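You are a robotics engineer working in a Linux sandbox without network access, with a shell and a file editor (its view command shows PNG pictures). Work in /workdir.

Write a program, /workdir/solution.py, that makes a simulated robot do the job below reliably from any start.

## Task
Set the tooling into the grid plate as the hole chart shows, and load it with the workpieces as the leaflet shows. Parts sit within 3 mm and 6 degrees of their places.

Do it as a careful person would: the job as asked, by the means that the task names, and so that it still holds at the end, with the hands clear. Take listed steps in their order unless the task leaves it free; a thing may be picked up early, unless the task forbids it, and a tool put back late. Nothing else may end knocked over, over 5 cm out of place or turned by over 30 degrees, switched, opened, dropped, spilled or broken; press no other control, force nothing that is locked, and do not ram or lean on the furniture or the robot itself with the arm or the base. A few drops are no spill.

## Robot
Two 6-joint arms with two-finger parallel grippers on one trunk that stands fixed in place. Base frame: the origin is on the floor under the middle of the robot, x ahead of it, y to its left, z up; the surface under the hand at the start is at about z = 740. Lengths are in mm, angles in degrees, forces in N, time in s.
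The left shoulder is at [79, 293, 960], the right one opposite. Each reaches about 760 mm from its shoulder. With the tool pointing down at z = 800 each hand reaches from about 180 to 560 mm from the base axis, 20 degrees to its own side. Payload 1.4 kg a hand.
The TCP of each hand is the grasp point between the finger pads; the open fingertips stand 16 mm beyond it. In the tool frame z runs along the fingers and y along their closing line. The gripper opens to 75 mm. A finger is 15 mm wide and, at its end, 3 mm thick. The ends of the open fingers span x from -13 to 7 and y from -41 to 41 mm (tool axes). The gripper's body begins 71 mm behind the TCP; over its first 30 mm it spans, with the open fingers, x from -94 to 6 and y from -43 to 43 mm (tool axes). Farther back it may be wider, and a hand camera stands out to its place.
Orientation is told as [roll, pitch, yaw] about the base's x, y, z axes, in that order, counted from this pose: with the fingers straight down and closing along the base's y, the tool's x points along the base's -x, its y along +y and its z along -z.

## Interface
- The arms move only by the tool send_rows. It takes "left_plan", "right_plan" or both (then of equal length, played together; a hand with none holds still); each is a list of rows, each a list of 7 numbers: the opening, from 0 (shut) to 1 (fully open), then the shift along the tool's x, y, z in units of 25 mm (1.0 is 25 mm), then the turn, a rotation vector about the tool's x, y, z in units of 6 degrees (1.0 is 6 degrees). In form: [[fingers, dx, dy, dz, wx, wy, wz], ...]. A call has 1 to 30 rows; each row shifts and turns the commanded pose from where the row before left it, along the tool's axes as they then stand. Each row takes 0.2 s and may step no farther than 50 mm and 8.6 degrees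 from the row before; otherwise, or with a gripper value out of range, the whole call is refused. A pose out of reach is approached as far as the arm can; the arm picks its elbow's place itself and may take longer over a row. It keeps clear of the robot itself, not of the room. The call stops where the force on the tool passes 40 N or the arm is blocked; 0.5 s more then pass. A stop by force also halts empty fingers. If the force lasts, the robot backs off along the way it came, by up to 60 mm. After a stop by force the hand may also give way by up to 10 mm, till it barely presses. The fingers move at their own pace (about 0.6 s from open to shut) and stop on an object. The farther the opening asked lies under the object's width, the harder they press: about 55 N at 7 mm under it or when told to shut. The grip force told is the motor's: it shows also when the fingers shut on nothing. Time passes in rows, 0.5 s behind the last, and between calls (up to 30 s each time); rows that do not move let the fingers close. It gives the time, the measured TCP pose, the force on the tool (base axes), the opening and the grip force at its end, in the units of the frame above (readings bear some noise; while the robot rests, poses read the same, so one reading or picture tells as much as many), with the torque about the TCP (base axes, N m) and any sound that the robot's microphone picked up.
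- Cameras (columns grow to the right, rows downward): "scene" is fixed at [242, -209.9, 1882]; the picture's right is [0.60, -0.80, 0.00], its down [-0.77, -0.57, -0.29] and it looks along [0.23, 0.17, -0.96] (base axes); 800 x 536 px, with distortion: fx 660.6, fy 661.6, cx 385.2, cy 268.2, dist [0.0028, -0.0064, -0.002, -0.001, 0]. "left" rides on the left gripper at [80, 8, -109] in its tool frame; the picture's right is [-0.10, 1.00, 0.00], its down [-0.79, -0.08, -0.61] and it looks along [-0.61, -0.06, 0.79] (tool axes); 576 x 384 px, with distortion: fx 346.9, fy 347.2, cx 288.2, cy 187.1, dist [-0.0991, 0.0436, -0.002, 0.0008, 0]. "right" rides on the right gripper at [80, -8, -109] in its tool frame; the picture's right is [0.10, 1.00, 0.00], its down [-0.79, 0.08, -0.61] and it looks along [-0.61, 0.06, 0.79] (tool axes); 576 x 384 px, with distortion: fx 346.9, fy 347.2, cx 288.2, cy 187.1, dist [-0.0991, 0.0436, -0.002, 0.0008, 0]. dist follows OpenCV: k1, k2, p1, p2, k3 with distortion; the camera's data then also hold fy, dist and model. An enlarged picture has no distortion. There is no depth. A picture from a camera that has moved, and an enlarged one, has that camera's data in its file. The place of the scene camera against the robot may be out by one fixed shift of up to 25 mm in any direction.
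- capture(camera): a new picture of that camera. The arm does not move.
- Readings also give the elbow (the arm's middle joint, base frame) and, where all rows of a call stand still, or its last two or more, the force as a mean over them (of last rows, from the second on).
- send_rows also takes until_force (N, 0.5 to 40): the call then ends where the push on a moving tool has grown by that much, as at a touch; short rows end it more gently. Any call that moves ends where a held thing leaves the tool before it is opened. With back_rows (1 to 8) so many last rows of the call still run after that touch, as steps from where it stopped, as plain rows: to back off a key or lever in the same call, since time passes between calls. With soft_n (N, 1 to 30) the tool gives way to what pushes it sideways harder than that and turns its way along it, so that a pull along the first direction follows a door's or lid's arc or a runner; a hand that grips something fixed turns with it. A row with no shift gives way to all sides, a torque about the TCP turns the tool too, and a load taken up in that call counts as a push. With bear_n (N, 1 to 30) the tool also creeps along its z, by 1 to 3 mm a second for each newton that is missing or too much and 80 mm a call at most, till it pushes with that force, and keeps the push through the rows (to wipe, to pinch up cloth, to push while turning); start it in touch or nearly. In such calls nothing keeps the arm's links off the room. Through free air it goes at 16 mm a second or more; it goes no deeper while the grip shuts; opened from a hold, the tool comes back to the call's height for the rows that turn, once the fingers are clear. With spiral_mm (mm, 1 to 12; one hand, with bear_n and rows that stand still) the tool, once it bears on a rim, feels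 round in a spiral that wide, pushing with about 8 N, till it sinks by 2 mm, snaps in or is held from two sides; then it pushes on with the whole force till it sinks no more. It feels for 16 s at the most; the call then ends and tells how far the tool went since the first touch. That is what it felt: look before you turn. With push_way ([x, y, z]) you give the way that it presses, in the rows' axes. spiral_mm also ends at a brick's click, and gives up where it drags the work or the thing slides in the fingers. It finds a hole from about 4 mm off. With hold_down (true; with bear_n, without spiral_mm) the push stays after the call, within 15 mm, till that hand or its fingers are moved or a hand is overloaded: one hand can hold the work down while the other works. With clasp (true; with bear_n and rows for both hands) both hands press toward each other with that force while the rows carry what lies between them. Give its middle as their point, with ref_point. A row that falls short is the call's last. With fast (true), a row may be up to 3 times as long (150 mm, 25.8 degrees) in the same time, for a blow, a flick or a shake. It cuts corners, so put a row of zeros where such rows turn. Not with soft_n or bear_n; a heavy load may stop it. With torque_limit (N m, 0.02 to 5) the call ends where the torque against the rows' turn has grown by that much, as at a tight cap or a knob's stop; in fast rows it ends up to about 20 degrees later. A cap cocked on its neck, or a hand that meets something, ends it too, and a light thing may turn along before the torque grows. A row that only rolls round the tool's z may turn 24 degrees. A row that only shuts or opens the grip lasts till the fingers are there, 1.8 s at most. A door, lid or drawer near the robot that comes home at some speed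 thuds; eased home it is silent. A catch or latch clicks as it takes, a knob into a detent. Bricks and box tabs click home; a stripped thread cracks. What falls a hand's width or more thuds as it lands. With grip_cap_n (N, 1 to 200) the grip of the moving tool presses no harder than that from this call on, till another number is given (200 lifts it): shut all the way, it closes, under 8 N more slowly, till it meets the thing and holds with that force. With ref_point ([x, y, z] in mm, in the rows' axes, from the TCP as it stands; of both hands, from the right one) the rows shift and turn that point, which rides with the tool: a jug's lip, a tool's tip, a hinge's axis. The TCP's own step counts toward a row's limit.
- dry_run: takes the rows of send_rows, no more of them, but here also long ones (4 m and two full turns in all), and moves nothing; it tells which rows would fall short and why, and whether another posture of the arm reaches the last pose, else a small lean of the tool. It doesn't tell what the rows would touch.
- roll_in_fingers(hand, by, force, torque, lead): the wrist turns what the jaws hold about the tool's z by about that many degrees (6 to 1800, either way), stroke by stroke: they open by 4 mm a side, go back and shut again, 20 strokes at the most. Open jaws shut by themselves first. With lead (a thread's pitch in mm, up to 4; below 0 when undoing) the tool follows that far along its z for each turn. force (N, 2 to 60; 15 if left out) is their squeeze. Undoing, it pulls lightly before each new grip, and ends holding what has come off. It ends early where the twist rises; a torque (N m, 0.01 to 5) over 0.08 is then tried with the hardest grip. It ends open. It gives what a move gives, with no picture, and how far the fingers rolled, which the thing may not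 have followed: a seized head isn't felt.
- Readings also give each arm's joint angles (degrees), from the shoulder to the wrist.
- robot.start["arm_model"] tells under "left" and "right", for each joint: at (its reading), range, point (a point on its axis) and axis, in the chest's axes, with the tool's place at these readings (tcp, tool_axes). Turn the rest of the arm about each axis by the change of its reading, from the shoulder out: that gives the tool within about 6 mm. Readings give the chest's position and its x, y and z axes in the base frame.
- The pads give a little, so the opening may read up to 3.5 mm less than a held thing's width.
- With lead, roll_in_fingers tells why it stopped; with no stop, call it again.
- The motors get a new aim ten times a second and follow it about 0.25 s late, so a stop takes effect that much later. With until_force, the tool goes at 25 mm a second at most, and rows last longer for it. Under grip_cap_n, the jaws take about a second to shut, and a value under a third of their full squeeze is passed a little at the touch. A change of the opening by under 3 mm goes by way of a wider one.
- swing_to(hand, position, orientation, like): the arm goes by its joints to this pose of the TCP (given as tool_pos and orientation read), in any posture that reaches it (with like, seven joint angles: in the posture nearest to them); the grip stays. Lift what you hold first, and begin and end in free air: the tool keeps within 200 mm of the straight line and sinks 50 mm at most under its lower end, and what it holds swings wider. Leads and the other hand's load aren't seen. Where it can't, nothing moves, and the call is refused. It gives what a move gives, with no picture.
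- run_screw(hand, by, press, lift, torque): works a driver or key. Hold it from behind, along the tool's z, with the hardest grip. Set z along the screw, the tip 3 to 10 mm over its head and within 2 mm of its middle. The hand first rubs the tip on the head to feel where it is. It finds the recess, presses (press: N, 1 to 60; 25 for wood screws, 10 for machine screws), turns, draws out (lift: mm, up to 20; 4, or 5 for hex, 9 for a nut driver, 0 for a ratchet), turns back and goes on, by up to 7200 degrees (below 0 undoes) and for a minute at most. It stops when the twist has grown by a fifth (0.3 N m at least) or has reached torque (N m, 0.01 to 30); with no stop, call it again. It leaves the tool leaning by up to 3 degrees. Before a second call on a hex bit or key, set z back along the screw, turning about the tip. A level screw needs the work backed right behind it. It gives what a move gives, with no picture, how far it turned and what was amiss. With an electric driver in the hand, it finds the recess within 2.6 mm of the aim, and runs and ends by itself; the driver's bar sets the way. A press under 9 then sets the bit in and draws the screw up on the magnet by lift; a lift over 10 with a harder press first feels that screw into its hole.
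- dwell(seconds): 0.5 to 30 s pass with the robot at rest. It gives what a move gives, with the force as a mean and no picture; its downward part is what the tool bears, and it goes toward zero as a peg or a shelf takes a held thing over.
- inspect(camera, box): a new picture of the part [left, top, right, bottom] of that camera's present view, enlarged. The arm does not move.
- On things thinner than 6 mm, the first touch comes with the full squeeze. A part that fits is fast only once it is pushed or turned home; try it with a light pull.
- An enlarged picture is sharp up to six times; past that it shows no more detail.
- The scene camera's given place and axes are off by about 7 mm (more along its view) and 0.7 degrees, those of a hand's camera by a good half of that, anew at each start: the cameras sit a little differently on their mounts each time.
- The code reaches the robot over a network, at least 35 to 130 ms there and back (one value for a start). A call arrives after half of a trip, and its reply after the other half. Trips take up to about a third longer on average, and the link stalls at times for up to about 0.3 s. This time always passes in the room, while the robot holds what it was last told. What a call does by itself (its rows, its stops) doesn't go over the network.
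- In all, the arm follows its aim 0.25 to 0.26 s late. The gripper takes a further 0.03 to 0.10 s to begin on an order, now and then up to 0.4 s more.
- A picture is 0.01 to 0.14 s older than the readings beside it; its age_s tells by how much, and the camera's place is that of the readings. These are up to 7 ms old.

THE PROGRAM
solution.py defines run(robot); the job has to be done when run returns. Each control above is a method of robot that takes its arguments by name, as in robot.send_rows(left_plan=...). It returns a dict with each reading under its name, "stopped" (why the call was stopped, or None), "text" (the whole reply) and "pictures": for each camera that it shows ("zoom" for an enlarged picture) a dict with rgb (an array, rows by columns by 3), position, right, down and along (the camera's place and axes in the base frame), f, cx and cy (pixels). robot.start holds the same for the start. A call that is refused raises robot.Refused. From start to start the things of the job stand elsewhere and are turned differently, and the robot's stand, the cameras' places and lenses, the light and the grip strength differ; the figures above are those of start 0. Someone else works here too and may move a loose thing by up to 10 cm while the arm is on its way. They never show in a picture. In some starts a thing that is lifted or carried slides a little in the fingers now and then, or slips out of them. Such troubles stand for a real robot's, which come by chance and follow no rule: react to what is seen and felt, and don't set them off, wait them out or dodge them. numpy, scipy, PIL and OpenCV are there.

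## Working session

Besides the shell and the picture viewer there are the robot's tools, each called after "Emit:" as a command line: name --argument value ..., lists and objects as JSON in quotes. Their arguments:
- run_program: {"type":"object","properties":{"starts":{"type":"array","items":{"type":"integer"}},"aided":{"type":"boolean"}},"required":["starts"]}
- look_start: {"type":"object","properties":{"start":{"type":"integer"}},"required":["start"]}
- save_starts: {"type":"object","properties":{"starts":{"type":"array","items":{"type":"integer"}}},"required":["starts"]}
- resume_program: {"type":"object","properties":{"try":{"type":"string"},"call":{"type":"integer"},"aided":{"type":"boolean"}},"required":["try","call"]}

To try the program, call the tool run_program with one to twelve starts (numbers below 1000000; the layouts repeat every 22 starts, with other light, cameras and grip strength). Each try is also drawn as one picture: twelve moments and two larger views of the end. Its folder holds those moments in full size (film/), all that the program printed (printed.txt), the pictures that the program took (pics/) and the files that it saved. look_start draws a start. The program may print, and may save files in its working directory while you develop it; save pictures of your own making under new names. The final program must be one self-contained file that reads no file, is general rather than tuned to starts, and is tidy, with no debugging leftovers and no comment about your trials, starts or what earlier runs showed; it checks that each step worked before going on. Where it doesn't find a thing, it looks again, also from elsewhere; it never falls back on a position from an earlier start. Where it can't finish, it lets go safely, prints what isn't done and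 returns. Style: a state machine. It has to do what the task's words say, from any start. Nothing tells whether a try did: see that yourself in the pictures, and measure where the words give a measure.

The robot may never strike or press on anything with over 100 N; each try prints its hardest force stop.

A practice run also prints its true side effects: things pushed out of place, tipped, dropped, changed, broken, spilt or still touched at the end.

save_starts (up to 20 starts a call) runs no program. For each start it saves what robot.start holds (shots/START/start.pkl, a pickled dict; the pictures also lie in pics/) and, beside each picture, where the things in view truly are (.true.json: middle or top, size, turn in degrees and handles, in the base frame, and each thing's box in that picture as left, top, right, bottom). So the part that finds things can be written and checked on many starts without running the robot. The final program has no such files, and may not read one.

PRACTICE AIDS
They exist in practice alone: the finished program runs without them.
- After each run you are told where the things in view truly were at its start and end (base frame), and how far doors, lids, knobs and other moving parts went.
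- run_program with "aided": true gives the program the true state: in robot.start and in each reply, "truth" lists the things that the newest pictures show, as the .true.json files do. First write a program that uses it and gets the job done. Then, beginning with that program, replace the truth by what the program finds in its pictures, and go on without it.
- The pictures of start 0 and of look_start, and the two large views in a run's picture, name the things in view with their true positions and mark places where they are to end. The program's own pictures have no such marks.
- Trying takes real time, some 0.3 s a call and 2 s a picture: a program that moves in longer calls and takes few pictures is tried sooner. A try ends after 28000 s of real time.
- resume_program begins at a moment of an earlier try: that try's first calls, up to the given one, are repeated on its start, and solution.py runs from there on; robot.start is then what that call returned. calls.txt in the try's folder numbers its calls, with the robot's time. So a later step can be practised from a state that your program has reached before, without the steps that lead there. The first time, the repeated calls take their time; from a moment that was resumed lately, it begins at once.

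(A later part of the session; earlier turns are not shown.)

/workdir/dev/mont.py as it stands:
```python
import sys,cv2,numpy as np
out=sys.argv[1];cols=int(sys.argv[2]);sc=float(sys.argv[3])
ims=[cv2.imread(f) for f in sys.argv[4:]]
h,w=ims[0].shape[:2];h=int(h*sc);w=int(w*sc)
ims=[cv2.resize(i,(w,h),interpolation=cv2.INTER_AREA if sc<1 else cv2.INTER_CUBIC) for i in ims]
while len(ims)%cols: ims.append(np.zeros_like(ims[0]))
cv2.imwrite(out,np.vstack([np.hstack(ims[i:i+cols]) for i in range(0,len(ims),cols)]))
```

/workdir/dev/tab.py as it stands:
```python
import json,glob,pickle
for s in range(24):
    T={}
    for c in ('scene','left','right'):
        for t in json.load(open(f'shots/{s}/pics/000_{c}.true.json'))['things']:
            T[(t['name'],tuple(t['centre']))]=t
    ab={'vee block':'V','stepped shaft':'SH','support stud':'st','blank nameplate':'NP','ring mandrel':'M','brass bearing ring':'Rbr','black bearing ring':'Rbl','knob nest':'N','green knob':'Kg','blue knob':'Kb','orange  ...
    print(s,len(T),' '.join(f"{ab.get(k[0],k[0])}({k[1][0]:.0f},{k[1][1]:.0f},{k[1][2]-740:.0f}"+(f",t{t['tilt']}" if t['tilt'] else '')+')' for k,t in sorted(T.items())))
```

View /tmp/m.png

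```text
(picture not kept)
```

```bash
cd /workdir; cat > solution.py <<'E'
import numpy as np, pickle, cv2, time, os, sys
def proj(p,X):
    d=np.array(X)-p['position']
    z=d@p['along']
    return np.array([p['cx']+p['f']*(d@p['right'])/z,p['cy']+p['f']*(d@p['down'])/z]),z
def run(robot):
    s=robot.start
    print(s.keys()); print(s.get('truth')); print(dir(robot)); print(os.getcwd(), os.cpu_count(), sys.version, cv2.__version__)
    p=s['pictures']['scene']
    boxes=[[430,0,720,180],[430,15,570,100],[560,15,710,110],[425,70,570,170],[550,80,700,180],[300,160,470,300],[470,190,620,330]]
    for i,b in enumerate(boxes):
        t=time.time()
        r=robot.inspect(camera='scene',box=b)
        z=r['pictures']['zoom']
        print(time.time()-t,r['text'],{k:(v if k!='rgb' else v.shape) for k,v in z.items()})
    print(r.get('truth'))
    r=robot.send_rows(left_plan=[[1,0,1,0,0,0,0]]*4)
    print(r['text'],r['pictures'].keys(), r.keys())
    r=robot.dry_run(left_plan=[[1,-20,0,0,0,0,0]])
    print(r)
    r=robot.inspect(camera='left',box=[0,0,576,384])
    z=r['pictures']['zoom']
    print(r['text'],{k:(v if k!='rgb' else v.shape) for k,v in z.items()})
    r=robot.inspect(camera='left',box=[200,100,400,300])
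    z=r['pictures']['zoom']
    print(r['text'],{k:(v if k!='rgb' else v.shape) for k,v in z.items()})
    r=robot.capture(camera='left')
    print(r['text'],r.keys())
E
```

```text
(no output)
```

Emit:
run_program --starts '[13]' --aided true

```text
start 13: the program ran to its end; ended at 3 s after 12 calls; force stops 0; side effects: none; picture: runs/004_start13/film.png
truly, at the start (base frame, mm): vee block middle [645.0, 500.0, 758.0], turned 93.0 degrees; vee block middle [482.0, 506.0, 758.0], turned 35.0 degrees; stepped shaft middle [518.0, -159.0, 764.0], turned 162.0 degrees; support stud middle [645.0, 209.0, 746.0], turned -35.0 degrees; support stud middle [483.0, 200.0, 756.0], turned -22.0 degrees; support stud middle [341.0, 193.0, 756.0], turned 4.0 degrees; support stud middle [668.0, 229.0, 746.0], turned 85.0 degrees; blank nameplate middle [529.0, -255.0, 761.0], turned -94.0 degrees; ring mandrel middle [326.0, 370.0, 757.0], turned -126.0 degrees; brass bearing ring middle [413.0, -109.0, 747.0], turned 106.0 degrees; ring mandrel middle [279.0, 231.0, 757.0], turned 15.0 degrees; black bearing ring middle [387.0, -168.0, 747.0], turned 85.0 degrees; knob nest middle [348.0, 98.0, 752.0], turned 139.0 degrees; green knob middle [604.0, -374.0, 750.0], turned -38.0 degrees; blue knob middle [407.0, -24.0, 750.0], turned 116.0 degrees; orange knob middle [553.0, -345.0, 750.0], turned -111.0 degrees
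truly, at the end (base frame, mm): vee block middle [645.0, 500.0, 758.0], turned 93.0 degrees; vee block middle [482.0, 506.0, 758.0], turned 35.0 degrees; stepped shaft middle [518.0, -159.0, 764.0], turned 162.0 degrees; support stud middle [645.0, 209.0, 746.0], turned -35.0 degrees; support stud middle [483.0, 200.0, 756.0], turned -22.0 degrees; support stud middle [341.0, 193.0, 756.0], turned 4.0 degrees; support stud middle [668.0, 229.0, 746.0], turned 85.0 degrees; blank nameplate middle [529.0, -255.0, 761.0], turned -94.0 degrees; ring mandrel middle [326.0, 370.0, 757.0], turned -126.0 degrees; brass bearing ring middle [413.0, -109.0, 747.0], turned 106.0 degrees; ring mandrel middle [279.0, 231.0, 757.0], turned 15.0 degrees; black bearing ring middle [387.0, -168.0, 747.0], turned 85.0 degrees; knob nest middle [348.0, 98.0, 752.0], turned 139.0 degrees; green knob middle [604.0, -374.0, 750.0], turned -38.0 degrees; blue knob middle [407.0, -24.0, 750.0], turned 116.0 degrees; orange knob middle [553.0, -345.0, 750.0], turned -111.0 degrees
45.0, 209.0, 746.0], 'size': [13.0, 13.0, 33.0], 'yaw': -35.0, 'tilt': 90, 'foot_top_z': [739.0, 754.0]}, {'name': 'support stud', 'centre': [483.0, 200.0, 756.0], 'size': [13.0, 13.0, 33.0], 'yaw': -22.0, 'tilt': 0, 'foot_top_z': [740.0, 773.0]}, {'name': 'support stud', 'centre': [341.0, 193.0, 756.0], 'size': [13.0, 13.0, 33.0], 'yaw': 4.0, 'tilt': 0, 'foot_top_z': [740.0, 773.0]}, {'name': 'support stud', 'centre': [668.0, 229.0, 746.0], 'size': [13.0, 13.0, 33.0], 'yaw': 85.0, 'tilt': 90, 'foot_top_z': [739.0, 754.0]}, {'name': 'blank nameplate', 'centre': [529.0, -255.0, 761.0], 'size': [90.0, 40.0, 3.0], 'yaw': -94.0, 'tilt': 0, 'foot_top_z': [760.0, 763.0]}, {'name': 'ring mandrel', 'centre': [326.0, 370.0,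 757.0], 'size': [30.0, 30.0, 34.0], 'yaw': -126.0, 'tilt': 0, 'foot_top_z': [740.0, 774.0]}, {'name': 'brass bearing ring', 'centre': [413.0, -109.0, 747.0], 'size': [36.0, 36.0, 14.0], 'yaw': 106.0, 'tilt': 0, 'foot_top_z': [740.0, 754.0]}, {'name': 'ring mandrel', 'centre': [279.0, 231.0, 757.0], 'size': [30.0, 30.0, 34.0], 'yaw': 15.0, 'tilt': 0, 'foot_top_z': [740.0, 774.0]}, {'name': 'black bearing ring', 'centre': [387.0, -168.0, 747.0], 'size': [36.0, 36.0, 14.0], 'yaw': 85.0, 'tilt': 0, 'foot_top_z': [740.0, 754.0]}, {'name': 'knob nest', 'centre': [348.0, 98.0, 752.0], 'size': [110.0, 38.0, 24.0], 'yaw': 139.0, 'tilt': 0, 'foot_top_z': [740.0, 764.0]}, {'name': 'green knob', 'centre': [604.0, -374.0, 750.0], 'size': [24.0, 24.0, 20.0], 'yaw': -38.0, 'tilt': 0, 'foot_top_z': [740.0, 760.0]}, {'name': 'blue knob', 'centre': [407.0, -24.0, 750.0], 'size': [24.0, 24.0, 20.0], 'yaw': 116.0, 'tilt': 0, 'foot_top_z': [740.0, 760.0]}, {'name': 'orange knob', 'centre': [553.0, -345.0, 750.0], 'size': [24.0, 24.0, 20.0], 'yaw': -111.0, 'tilt': 0, 'foot_top_z': [740.0, 760.0]}], 'pictures': {}}
0.94 times; it has an f, cx and cy of its own {'position': array([ 249.5,  327.3, 1069.8]), 'right': array([0.0948, 0.9955, 0.0055]), 'down': array([ 0.7891, -0.0785,  0.6092]), 'along': array([ 0.6069, -0.0533, -0.793 ]), 'f': 326.6, 'cx': 288.9, 'cy': 185.7, 'age_s': 0.023, 'rgb': (384, 576, 3)}
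1.89 times; it has an f, cx and cy of its own {'position': array([ 249.5,  327.3, 1069.8]), 'right': array([0.0947, 0.9955, 0.0055]), 'down': array([ 0.7891, -0.0785,  0.6092]), 'along': array([ 0.6069, -0.0532, -0.793 ]), 'f': 654.6, 'cx': 265.0, 'cy': 166.3, 'age_s': 0.023, 'rgb': (384, 576, 3)}
taken dict_keys(['stopped', 'text', 'taken', 'truth', 'pictures'])
```

```bash
cd /workdir; ls -R runs/004_start13; cut -c1-700 runs/004_start13/printed.txt; cat runs/004_start13/calls.txt
```

```text
runs/004_start13:
calls.txt
film
film.png
pics
printed.txt
solution.py

runs/004_start13/film:
00_0s.png
01_0s.png
02_0s.png
03_0s.png
04_0s.png
05_0s.png
06_3s.png
07_3s.png
08_3s.png
09_3s.png
10_3s.png
11_3s.png

runs/004_start13/pics:
000_left.json
000_left.png
000_right.json
000_right.png
000_scene.json
000_scene.png
001_zoom.json
001_zoom.png
002_zoom.json
002_zoom.png
003_zoom.json
003_zoom.png
004_zoom.json
004_zoom.png
005_zoom.json
005_zoom.png
006_zoom.json
006_zoom.png
007_zoom.json
007_zoom.png
010_zoom.json
010_zoom.png
011_zoom.json
011_zoom.png
012_left.json
012_left.png
dict_keys(['stopped', 'text', 'time_s', 'left_tool_pos', 'left_orientation', 'left_ft_force', 'left_torque', 'left_opening', 'left_gripper_force', 'left_joint angles', 'left_elbow', 'right_tool_pos', 'right_orientation', 'right_ft_force', 'right_torque', 'right_opening', 'right_gripper_force', 'right_joint angles', 'right_elbow', 'chest position', 'chest axes', 'truth', 'pictures', 'arm_model'])
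[{'name': 'vee block', 'centre': [645.0, 500.0, 758.0], 'size': [20.0, 66.0, 36.0], 'yaw': 93.0, 'tilt': 0, 'foot_top_z': [740.0, 776.0]}, {'name': 'vee block', 'centre': [482.0, 506.0, 758.0], 'size': [20.0, 66.0, 36.0], 'yaw': 35.0, 'tilt': 0, 'foot_top_z': [740.0, 776.0]}, {'name': 'stepped shaft', 'centre': [518.0, -159.0, 764.0], 'size': [120.0, 24.0, 24.0], 'yaw': 162.0, 'tilt': 0, 'foot_top_z': [752.0, 776.0]}, {'name': 'support stud', 'centre': [645.0, 209.0, 746.0], 'size': [13.0, 13.0, 33.0], 'yaw': -35.0, 'tilt': 90, 'foot_top_z': [739.0, 754.0]}, {'name': 'support stud', 'centre': [483.0, 200.0, 756.0], 'size': [13.0, 13.0, 33.0], 'yaw': -22.0, 'tilt': 0, 'foot_top_z': [740.0, 77
['Refused', '__class__', '__delattr__', '__dict__', '__dir__', '__doc__', '__eq__', '__firstlineno__', '__format__', '__ge__', '__getattr__', '__getattribute__', '__getstate__', '__gt__', '__hash__', '__init__', '__init_subclass__', '__le__', '__lt__', '__module__', '__ne__', '__new__', '__reduce__', '__reduce_ex__', '__repr__', '__setattr__', '__sizeof__', '__static_attributes__', '__str__', '__subclasshook__', '__weakref__', '_answer', '_n', 'start']
/workdir/runs/004_start13 2 3.13.15 (main, Aug  5 2026, 12:25:43) [GCC 15.3.0] 4.12.0
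0.8404092788696289 2.76 times; it has an f, cx and cy of its own {'position': array([ 164.5,  -29.1, 1847.1]), 'right': array([ 0.1928, -0.9812,  0.    ]), 'down': array([-0.9418, -0.1851, -0.2806]), 'along': array([ 0.2753,  0.0541, -0.9598]), 'f': 1759.8, 'cx': -123.5, 'cy': 757.7, 'age_s': 0.059, 'rgb': (538, 800, 3)}
0.6478979587554932 5.72 times; it has an f, cx and cy of its own {'position': array([ 164.5,  -29.1, 1847.1]), 'right': array([ 0.1928, -0.9812,  0.    ]), 'down': array([-0.9418, -0.1851, -0.2806]), 'along': array([ 0.2753,  0.0541, -0.9598]), 'f': 3649.9, 'cx': -256.2, 'cy': 1468.7, 'age_s': 0.112, 'rgb': (538, 800, 3)}
0.6683154106140137 5.33 times; it has an f, cx and cy of its own {'position': array([ 164.5,  -29.1, 1847.1]), 'right': array([ 0.1928, -0.9812,  0.    ]), 'down': array([-0.9418, -0.1851, -0.2806]), 'along': array([ 0.2753,  0.0541, -0.9598]), 'f': 3402.2, 'cx': -931.1, 'cy': 1360.4, 'age_s': 0.089, 'rgb': (538, 800, 3)}
0.6505753993988037 5.39 times; it has an f, cx and cy of its own {'position': array([ 164.5,  -29.1, 1847.1]), 'right': array([ 0.1928, -0.9812,  0.    ]), 'down': array([-0.9418, -0.1851, -0.2806]), 'along': array([ 0.2753,  0.0541, -0.9598]), 'f': 3443.0, 'cx': -205.8, 'cy': 1065.1, 'age_s': 0.077, 'rgb': (538, 800, 3)}
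0.6466484069824219 5.32 times; it has an f, cx and cy of its own {'position': array([ 164.5,  -29.1, 1847.1]), 'right': array([ 0.1928, -0.9812,  0.    ]), 'down': array([-0.9418, -0.1851, -0.2806]), 'along': array([ 0.2753,  0.0541, -0.9598]), 'f': 3398.4, 'cx': -876.7, 'cy': 1001.3, 'age_s': 0.12, 'rgb': (538, 800, 3)}
0.8512990474700928 3.85 times; it has an f, cx and cy of its own {'position': array([ 164.5,  -29.1, 1847.1]), 'right': array([ 0.1928, -0.9812,  0.    ]), 'down': array([-0.9418, -0.1851, -0.2806]), 'along': array([ 0.2753,  0.0541, -0.9598]), 'f': 2455.7, 'cx': 400.4, 'cy': 415.1, 'age_s': 0.097, 'rgb': (538, 800, 3)}
0.7524950504302979 3.84 times; it has an f, cx and cy of its own {'position': array([ 164.5,  -29.1, 1847.1]), 'right': array([ 0.1928, -0.9812,  0.    ]), 'down': array([-0.9418, -0.1851, -0.2806]), 'along': array([ 0.2753,  0.0541, -0.9598]), 'f': 2452.7, 'cx': -214.5, 'cy': 299.4, 'age_s': 0.095, 'rgb': (538, 800, 3)}
[{'name': 'vee block', 'centre': [645.0, 500.0, 758.0], 'size': [20.0, 66.0, 36.0], 'yaw': 93.0, 'tilt': 0, 'foot_top_z': [740.0, 776.0]}, {'name': 'vee block', 'centre': [482.0, 506.0, 758.0], 'size': [20.0, 66.0, 36.0], 'yaw': 35.0, 'tilt': 0, 'foot_top_z': [740.0, 776.0]}, {'name': 'stepped shaft', 'centre': [518.0, -159.0, 764.0], 'size': [120.0, 24.0, 24.0], 'yaw': 162.0, 'tilt': 0, 'foot_top_z': [752.0, 776.0]}, {'name': 'support stud', 'centre': [645.0, 209.0, 746.0], 'size': [13.0, 13.0, 33.0], 'yaw': -35.0, 'tilt': 90, 'foot_top_z': [739.0, 754.0]}, {'name': 'support stud', 'centre': [483.0, 200.0, 756.0], 'size': [13.0, 13.0, 33.0], 'yaw': -22.0, 'tilt': 0, 'foot_top_z': [740.0, 77
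time_s: 2.3
left_tool_pos: [329.0, 319.5, 959.6]
left_orientation: [0.3, 0.2, 0.1]
left_ft_force: [2.1, -0.1, 0.1]
left_torque: [0.06, -0.02, 0.03]
left_opening: 75.0
left_gripper_force: 0.0
left_joint angles: [-3.4, 9.4, 0.0, 99.1, 71.7, 90.3, -3.3]
left_elbow: [123.1, 304.0, 1220.2]
right_tool_pos: [283.9, -425.3, 988.4]
right_orientation: [-0.7, 1.0, -0.3]
right_ft_force: [0.0, -0.7, 0.6]
right_torque: [0.02, -0.02, -0.03]
right_opening: 75.0
right_gripper_force: 0.0
right_joint angles: [-24.6, 5.8, 0.0, 96.8, 78.1, 91.0, -24.3]
right_elbow: [102.2, -319.1, 1222.9]
left joints allow a turn about the tool's z of: [120.0, -130.0]
chest position: [-0.0, 0.0, 959.9]
chest axes: [[1.0, 0.0, 0.0], [0.0, 1.0, 0.0], [0.0, 0.0, 1.0]] dict_keys([]) dict_keys(['stopped', 'text', 'time_s', 'left_tool_pos', 'left_orientation', 'left_ft_force', 'left_torque', 'left_opening', 'left_gripper_force', 'left_joint angles', 'left_elbow', 'right_tool_pos', 'right_orientation', 'right_ft_force', 'right_torque', 'right_opening', 'right_gripper_force', 'right_joint angles', 'right_elbow', "left joints allow a turn about the tool's z of", 'chest position', 'chest axes', 'truth', 'pictures'])
{'stopped': None, 'text': 'left hand would fall short: row 1 (row 1: joint 4 at its end (1 is at the shoulder); short by 360.0 mm and 0.0 degrees; no clear posture reaches the last pose from here)', 'left hand would fall short': 'row 1 (row 1: joint 4 at its end (1 is at the shoulder); short by 360.0 mm and 0.0 degrees; no clear posture reaches the last pose from here)', 'truth': [{'name': 'vee block', 'centre': [645.0, 500.0, 758.0], 'size': [20.0, 66.0, 36.0], 'yaw': 93.0, 'tilt': 0, 'foot_top_z': [740.0, 776.0]}, {'name': 'vee block', 'centre': [482.0, 506.0, 758.0], 'size': [20.0, 66.0, 36.0], 'yaw': 35.0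, 'tilt': 0, 'foot_top_z': [740.0, 776.0]}, {'name': 'stepped shaft', 'centre': [518
0.94 times; it has an f, cx and cy of its own {'position': array([ 249.5,  327.3, 1069.8]), 'right': array([0.0948, 0.9955, 0.0055]), 'down': array([ 0.7891, -0.0785,  0.6092]), 'along': array([ 0.6069, -0.0533, -0.793 ]), 'f': 326.6, 'cx': 288.9, 'cy': 185.7, 'age_s': 0.023, 'rgb': (384, 576, 3)}
1.89 times; it has an f, cx and cy of its own {'position': array([ 249.5,  327.3, 1069.8]), 'right': array([0.0947, 0.9955, 0.0055]), 'down': array([ 0.7891, -0.0785,  0.6092]), 'along': array([ 0.6069, -0.0532, -0.793 ]), 'f': 654.6, 'cx': 265.0, 'cy': 166.3, 'age_s': 0.023, 'rgb': (384, 576, 3)}
taken dict_keys(['stopped', 'text', 'taken', 'truth', 'pictures'])
1 0.1 s inspect
2 0.2 s inspect
3 0.3 s inspect
4 0.5 s inspect
5 0.6 s inspect
6 0.7 s inspect
7 0.8 s inspect
8 2.3 s send_rows
9 2.4 s dry_run
10 2.4 s inspect
11 2.5 s inspect
12 2.6 s capture
```

View /workdir/runs/004_start13/film.png

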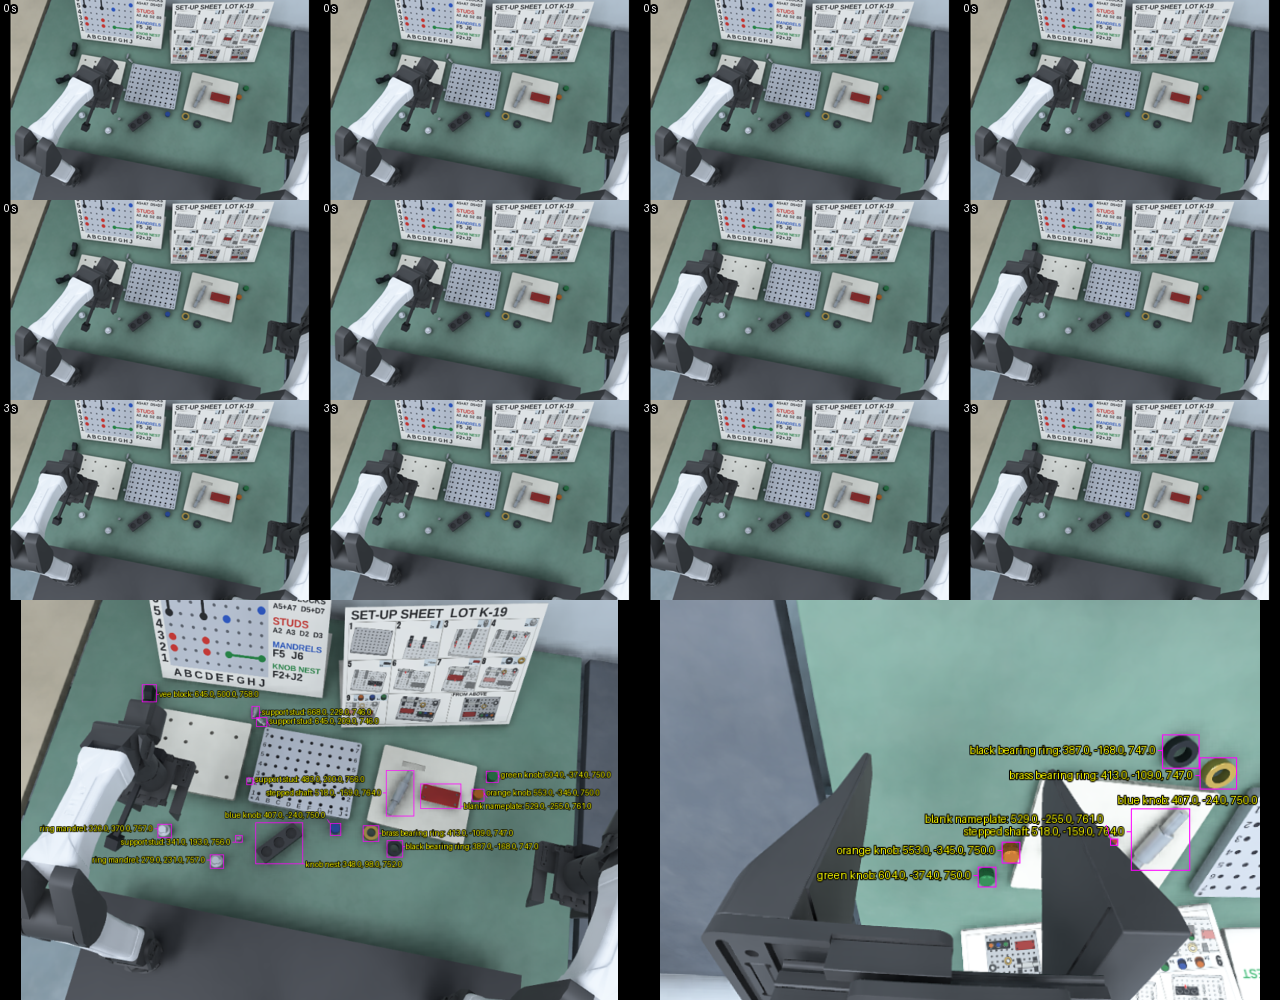

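```bash
cd /workdir; python dev/mont.py /tmp/m.png 2 1.2 runs/004_start13/pics/00{2,3,4,5}_zoom.png;python dev/mont.py /tmp/m2.png 2 1 runs/004_start13/pics/00{6,7}_zoom.png
```

```text
(no output)
```

View /tmp/m.png

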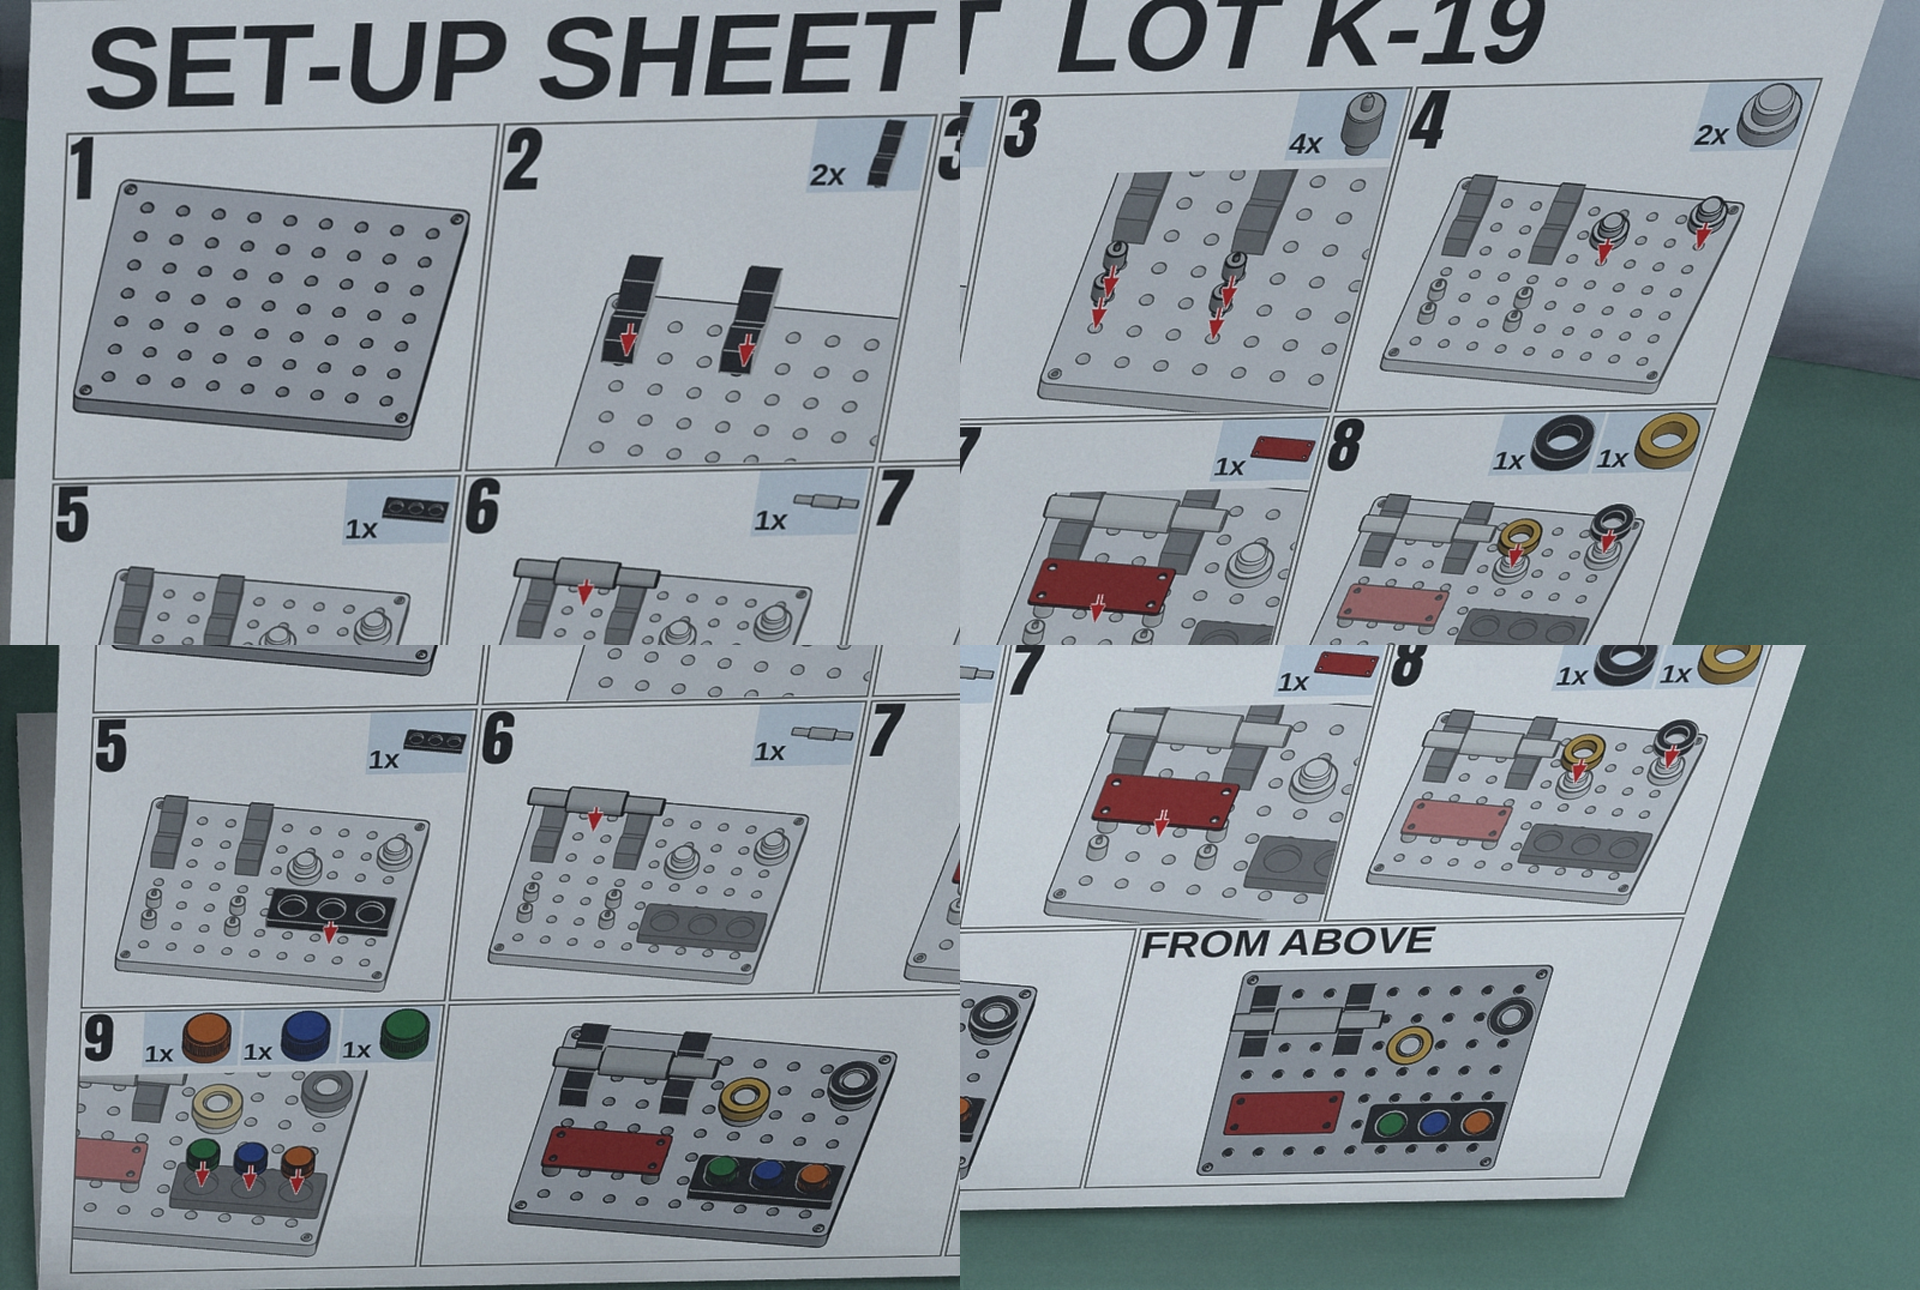

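View /tmp/m2.png

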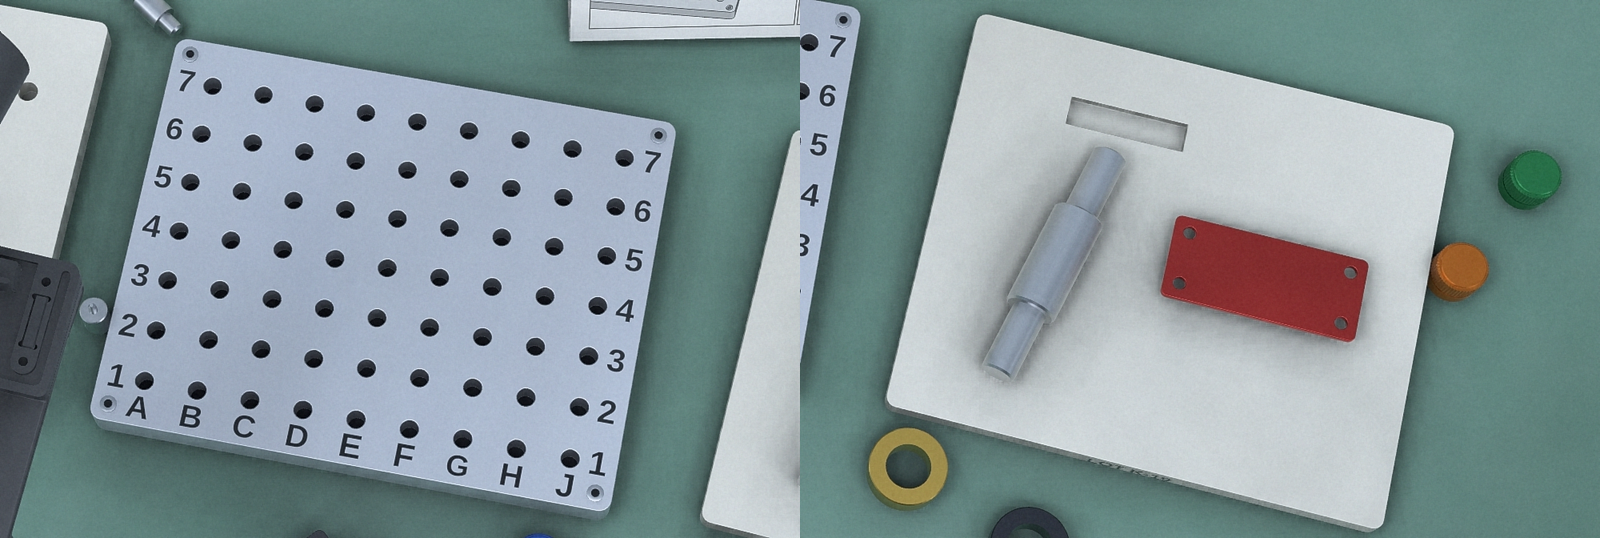

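```bash
cd /workdir
python - <<'E'
import pickle,numpy as np
from scipy.spatial.transform import Rotation as R
np.set_printoptions(precision=3,suppress=True,linewidth=200)
def fk(m,q):
    T=np.eye(4);pts=[];axs=[]
    for i in range(7):
        a=np.array(m['axis'][i]);p=np.array(m['point'][i])
        pts.append(T[:3,:3]@p+T[:3,3]);axs.append(T[:3,:3]@a)
        if i==2: continue
        Rm=R.from_rotvec(a/np.linalg.norm(a)*np.radians(q[i]-m['at'][i])).as_matrix()
        E=np.eye(4);E[:3,:3]=Rm;E[:3,3]=p-Rm@p
        T=T@E
    M=np.eye(4);M[:3,:3]=np.array(m['tool_axes']).T;M[:3,3]=m['tcp']
    return T@M,np.array(pts),np.array(axs)
for s in (0,1,5):
    d=pickle.load(open(f'shots/{s}/start.pkl','rb'))
    for h in('left','right'):
        m=d['arm_model'][h]
        T,p,a=fk(m,[0,0,0,90,90,90,0])
        print(s,h,T[:3,3],T[:3,:3].ravel())
        if s==0: print(p,a)
        Rt=R.from_euler('xyz',d[h+'_orientation'],degrees=True).as_matrix()@np.diag([-1,1,-1])
        print(abs(Rt-np.array(m['tool_axes']).T).max(),abs(Rt-np.array(m['tool_axes'])).max())
C={'left':[],'right':[]}
for s in range(40):
    d=pickle.load(open(f'shots/{s}/start.pkl','rb'))
    for h in C:
        m=d['arm_model'][h];l=d['pictures'][h]
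        Rt=np.array(m['tool_axes']).T
        C[h].append(np.r_[Rt.T@(l['position']-d[h+'_tool_pos']),Rt.T@l['right'],Rt.T@l['along'],l['f'],l['fy'],l['cx'],l['cy'],l['dist']])
for h in C: print(np.mean(C[h],0),'\n',np.std(C[h],0))
E
```

```text
0 left [280.979 300.019  83.699] [-1.  0. -0.  0.  1.  0.  0. -0. -1.]
[[ 60.    300.    -40.9  ]
 [ 79.992 300.012   0.   ]
 [ 79.992 300.012   0.   ]
 [ 79.976 299.977 263.965]
 [325.022 299.999 324.023]
 [364.515 299.964 249.989]
 [324.953 299.961 214.718]] [[ 0.  0. -1.]
 [ 0.  1.  0.]
 [ 0.  0.  0.]
 [ 0.  1. -0.]
 [ 0.  1. -0.]
 [ 1. -0. -0.]
 [ 0. -0.  1.]]
0.0006282158837542066 0.02160793901154389
0 right [ 280.998 -300.052   83.78 ] [-1.  0.  0.  0.  1. -0. -0. -0. -1.]
[[  60.    -300.     -40.9  ]
 [  79.981 -300.021    0.   ]
 [  79.981 -300.021    0.   ]
 [  79.943 -299.974  263.965]
 [ 324.991 -299.976  324.083]
 [ 364.448 -300.032  250.032]
 [ 324.962 -300.034  214.77 ]] [[ 0.  0.  1.]
 [-0.  1.  0.]
 [ 0.  0.  0.]
 [-0.  1. -0.]
 [-0.  1. -0.]
 [-1.  0. -0.]
 [ 0. -0. -1.]]
0.0007403927214466501 0.03856841345309718
1 left [281.026 300.026  83.71 ] [-1. -0.  0.  0.  1.  0. -0. -0. -1.]
0.0007640441434073574 0.003062846182157908
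1 right [ 280.976 -300.009   83.722] [-1.  0. -0.  0.  1.  0.  0.  0. -1.]
0.000622522179185769 0.017526535498373935
5 left [280.994 300.009  83.756] [-1. -0.  0. -0.  1. -0. -0. -0. -1.]
0.0008872994656652002 0.013087299465665201
5 right [ 280.992 -299.951   83.751] [-1. -0.  0. -0.  1.  0. -0.  0. -1.]
0.000835166368767095 0.03571483251735176
[  80.133    7.965 -110.049   -0.098    0.995    0.      -0.609   -0.06     0.791  346.9    347.2    288.2    187.1     -0.099    0.044   -0.002    0.001    0.   ] 
 [0.484 0.501 0.178 0.001 0.    0.001 0.001 0.001 0.    0.    0.    0.    0.    0.    0.    0.    0.    0.   ]
[  80.127   -7.72  -109.219    0.097    0.995    0.      -0.609    0.06     0.791  346.9    347.2    288.2    187.1     -0.099    0.044   -0.002    0.001    0.   ] 
 [0.706 0.734 0.297 0.001 0.    0.001 0.001 0.001 0.    0.    0.    0.    0.    0.    0.    0.    0.    0.   ]
```

```bash
cd /workdir; mkdir -p src; cat > dev/base.py <<'E'
import numpy as np, cv2, pickle, time
from scipy.spatial.transform import Rotation
np.set_printoptions(precision=2,suppress=True,linewidth=200)
def rot(v): return cv2.Rodrigues(np.asarray(v,float))[0]
def rvec(R): return Rotation.from_matrix(R).as_rotvec()
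def pose(R,p):
    T=np.eye(4);T[:3,:3]=R;T[:3,3]=p;return T
def inv(T): return pose(T[:3,:3].T,-T[:3,:3].T@T[:3,3])
DOWN=np.diag([-1.,1,-1])
def Rz(d): return rot([0,0,np.radians(d)])
def Ry(d): return rot([0,np.radians(d),0])
def Rx(d): return rot([np.radians(d),0,0])
def toolR(yaw,tilt,roll=0): return Rz(yaw)@Ry(-tilt)@DOWN@Rz(roll)
SG={'left':1,'right':-1}
Q0=np.array([0,0,90,90,90,0.])
LO=np.array([-148,-88,2,-88,2,-118.]);HI=np.array([173,118,175,88,178,118.])
def chain(h):
    s=SG[h]
    P=np.array([[60,300*s,-40.9],[80,300*s,0],[80,300*s,264],[325,300*s,324.05],[364.5,300*s,250],[325,300*s,214.7]])+[0,0,959.9]
    A=np.array([[0,0,-s],[0,1,0],[0,1,0],[0,1,0],[s,0,0],[0,0,s]],float)
    return P,A,pose(DOWN,[281,300*s,83.73+959.9])
def fk(h,q,full=False):
    P,A,M=chain(h);T=np.eye(4);ps=[];ax=[]
    for p,a,d in zip(P,A,np.radians(q-Q0)):
        ps.append(T[:3,:3]@p+T[:3,3]);ax.append(T[:3,:3]@a)
        R=rot(a*d);T=T@pose(R,p-R@p)
    return (T@M,np.array(ps),np.array(ax)) if full else T@M
def ik(h,T,q=None,n=40):
    q=np.array([0,20,90,60,90,0.]) if q is None else np.array(q,float)
    for i in range(n):
        C,ps,ax=fk(h,q,True)
        e=np.r_[T[:3,3]-C[:3,3],200*rvec(T[:3,:3]@C[:3,:3].T)]
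        if np.linalg.norm(e)<1e-3: break
        J=np.r_[np.cross(ax,C[:3,3]-ps).T,200*ax.T]
        dq=np.degrees(np.linalg.solve(J.T@J+10*np.eye(6),J.T@e))
        q=np.clip(q+dq*min(1,20/abs(dq).max()),LO,HI)
    return q,np.linalg.norm(e)
def rdpose(r,h): return pose(Rotation.from_euler('xyz',r[h+'_orientation'],degrees=True).as_matrix()@DOWN,r[h+'_tool_pos'])
def rdq(r,h): return np.delete(np.array(r[h+'_joint angles'],float),2)
def campose(p):
    R=np.array([p['right'],p['down'],p['along']]).T
    u,_,v=np.linalg.svd(R);return pose(u@v,p['position'])
def camK(p): return np.array([[p['f'],0,p['cx']],[0,p.get('fy',p['f']),p['cy']],[0,0,1.]]),np.array(p.get('dist',np.zeros(5)),float)
def project(p,X,T=None):
    T=inv(campose(p) if T is None else T);K,d=camK(p)
    return cv2.projectPoints(np.asarray(X,float).reshape(-1,3),rvec(T[:3,:3]),T[:3,3],K,d)[0].reshape(-1,2)
class Rec:
    def __init__(s,robot):
        s.r=robot;s.start=robot.start;s.Refused=robot.Refused;s.f=open('log.pkl','wb');s.n=0;s.put('start',{},robot.start)
    def put(s,name,kw,r,dt=0):
        r=dict(r);r['pictures']={c:{k:v for k,v in p.items() if k!='rgb'} for c,p in r.get('pictures',{}).items()}
        pickle.dump((s.n,name,kw,r,dt),s.f);s.f.flush();s.n+=1
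    def note(s,**kw):
        pickle.dump((s.n,'note',kw,{},0),s.f);s.f.flush()
    def __getattr__(s,name):
        def f(**kw):
            t=time.time();r=getattr(s.r,name)(**kw);s.put(name,kw,r,time.time()-t);return r
        return f
def load(run):
    L=[];f=open(run+'/log.pkl','rb')
    while 1:
        try:L.append(pickle.load(f))
        except Exception:break
    return L
def pic(run,e,c=None):
    n,name,kw,r,_=e
    c=c or list(r['pictures'])[0];p=dict(r['pictures'][c]);p['rgb']=cv2.imread(f'{run}/pics/{n:03d}_{c}.png')[...,::-1].copy();return p
class Arm:
    def __init__(s,rb,h): s.rb=rb;s.h=h;s.r=rb.start;s.cmd=rdpose(s.r,h);s.g=1.
    @property
    def T(s): return rdpose(s.r,s.h)
    def go(s,T,step=30,turn=7,hold=0,g=None,frm=None,**kw):
        if g is not None: s.g=g
        A=s.cmd if frm is None else frm
        w=rvec(A[:3,:3].T@T[:3,:3]);d=T[:3,3]-A[:3,3]
        n=max(1,int(np.ceil(max(np.linalg.norm(d)/step,np.degrees(np.linalg.norm(w))/turn))))
        rows=[];P=A
        for i in range(1,n+1):
            N=pose(A[:3,:3]@rot(w*i/n),A[:3,3]+d*i/n);D=inv(P)@N;P=N
            rows.append([float(x) for x in [s.g,*(D[:3,3]/25),*(np.degrees(rvec(D[:3,:3]))/6)]])
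        rows+=[[s.g,0,0,0,0,0,0]]*hold
        for i in range(0,len(rows),30):
            s.r=s.rb.send_rows(**{s.h+'_plan':rows[i:i+30]},**kw)
            if s.r['stopped']: print('STOP',s.r['stopped']);break
        s.cmd=T
        return s.r
    def err(s): return np.r_[s.T[:3,3]-s.cmd[:3,3],np.degrees(rvec(s.T[:3,:3]@s.cmd[:3,:3].T))]
E
cat > dev/e1.py <<'E'
def run(robot):
    rb=Rec(robot);L=Arm(rb,'left');R=Arm(rb,'right')
    rng=np.random.default_rng(1)
    t0=time.time()
    # does a call start from the commanded or measured pose?
    for i in range(3):
        for p in ([450,200,850],[330,350,950]):
            L.go(pose(toolR(0,10),p));print(p,L.err(),L.r['left_ft_force'],L.r['time_s'],round(time.time()-t0,1))
    L.go(pose(toolR(-20,25),[540,150,850]));print(L.err())
    for k in range(3):
        L.go(L.cmd,hold=2);print('hold',L.err())
    for ax in range(3):
        for d in [.5]*6+[-.5]*10+[2,2,-2,-2]:
            T=L.cmd.copy();T[ax,3]+=d;L.go(T);print(ax,d,L.T[:3,3],L.err(),L.r['left_ft_force'])
    print(L.r['time_s'],time.time()-t0)
E
cat dev/base.py dev/e1.py > solution.py
```

```text
(no output)
```

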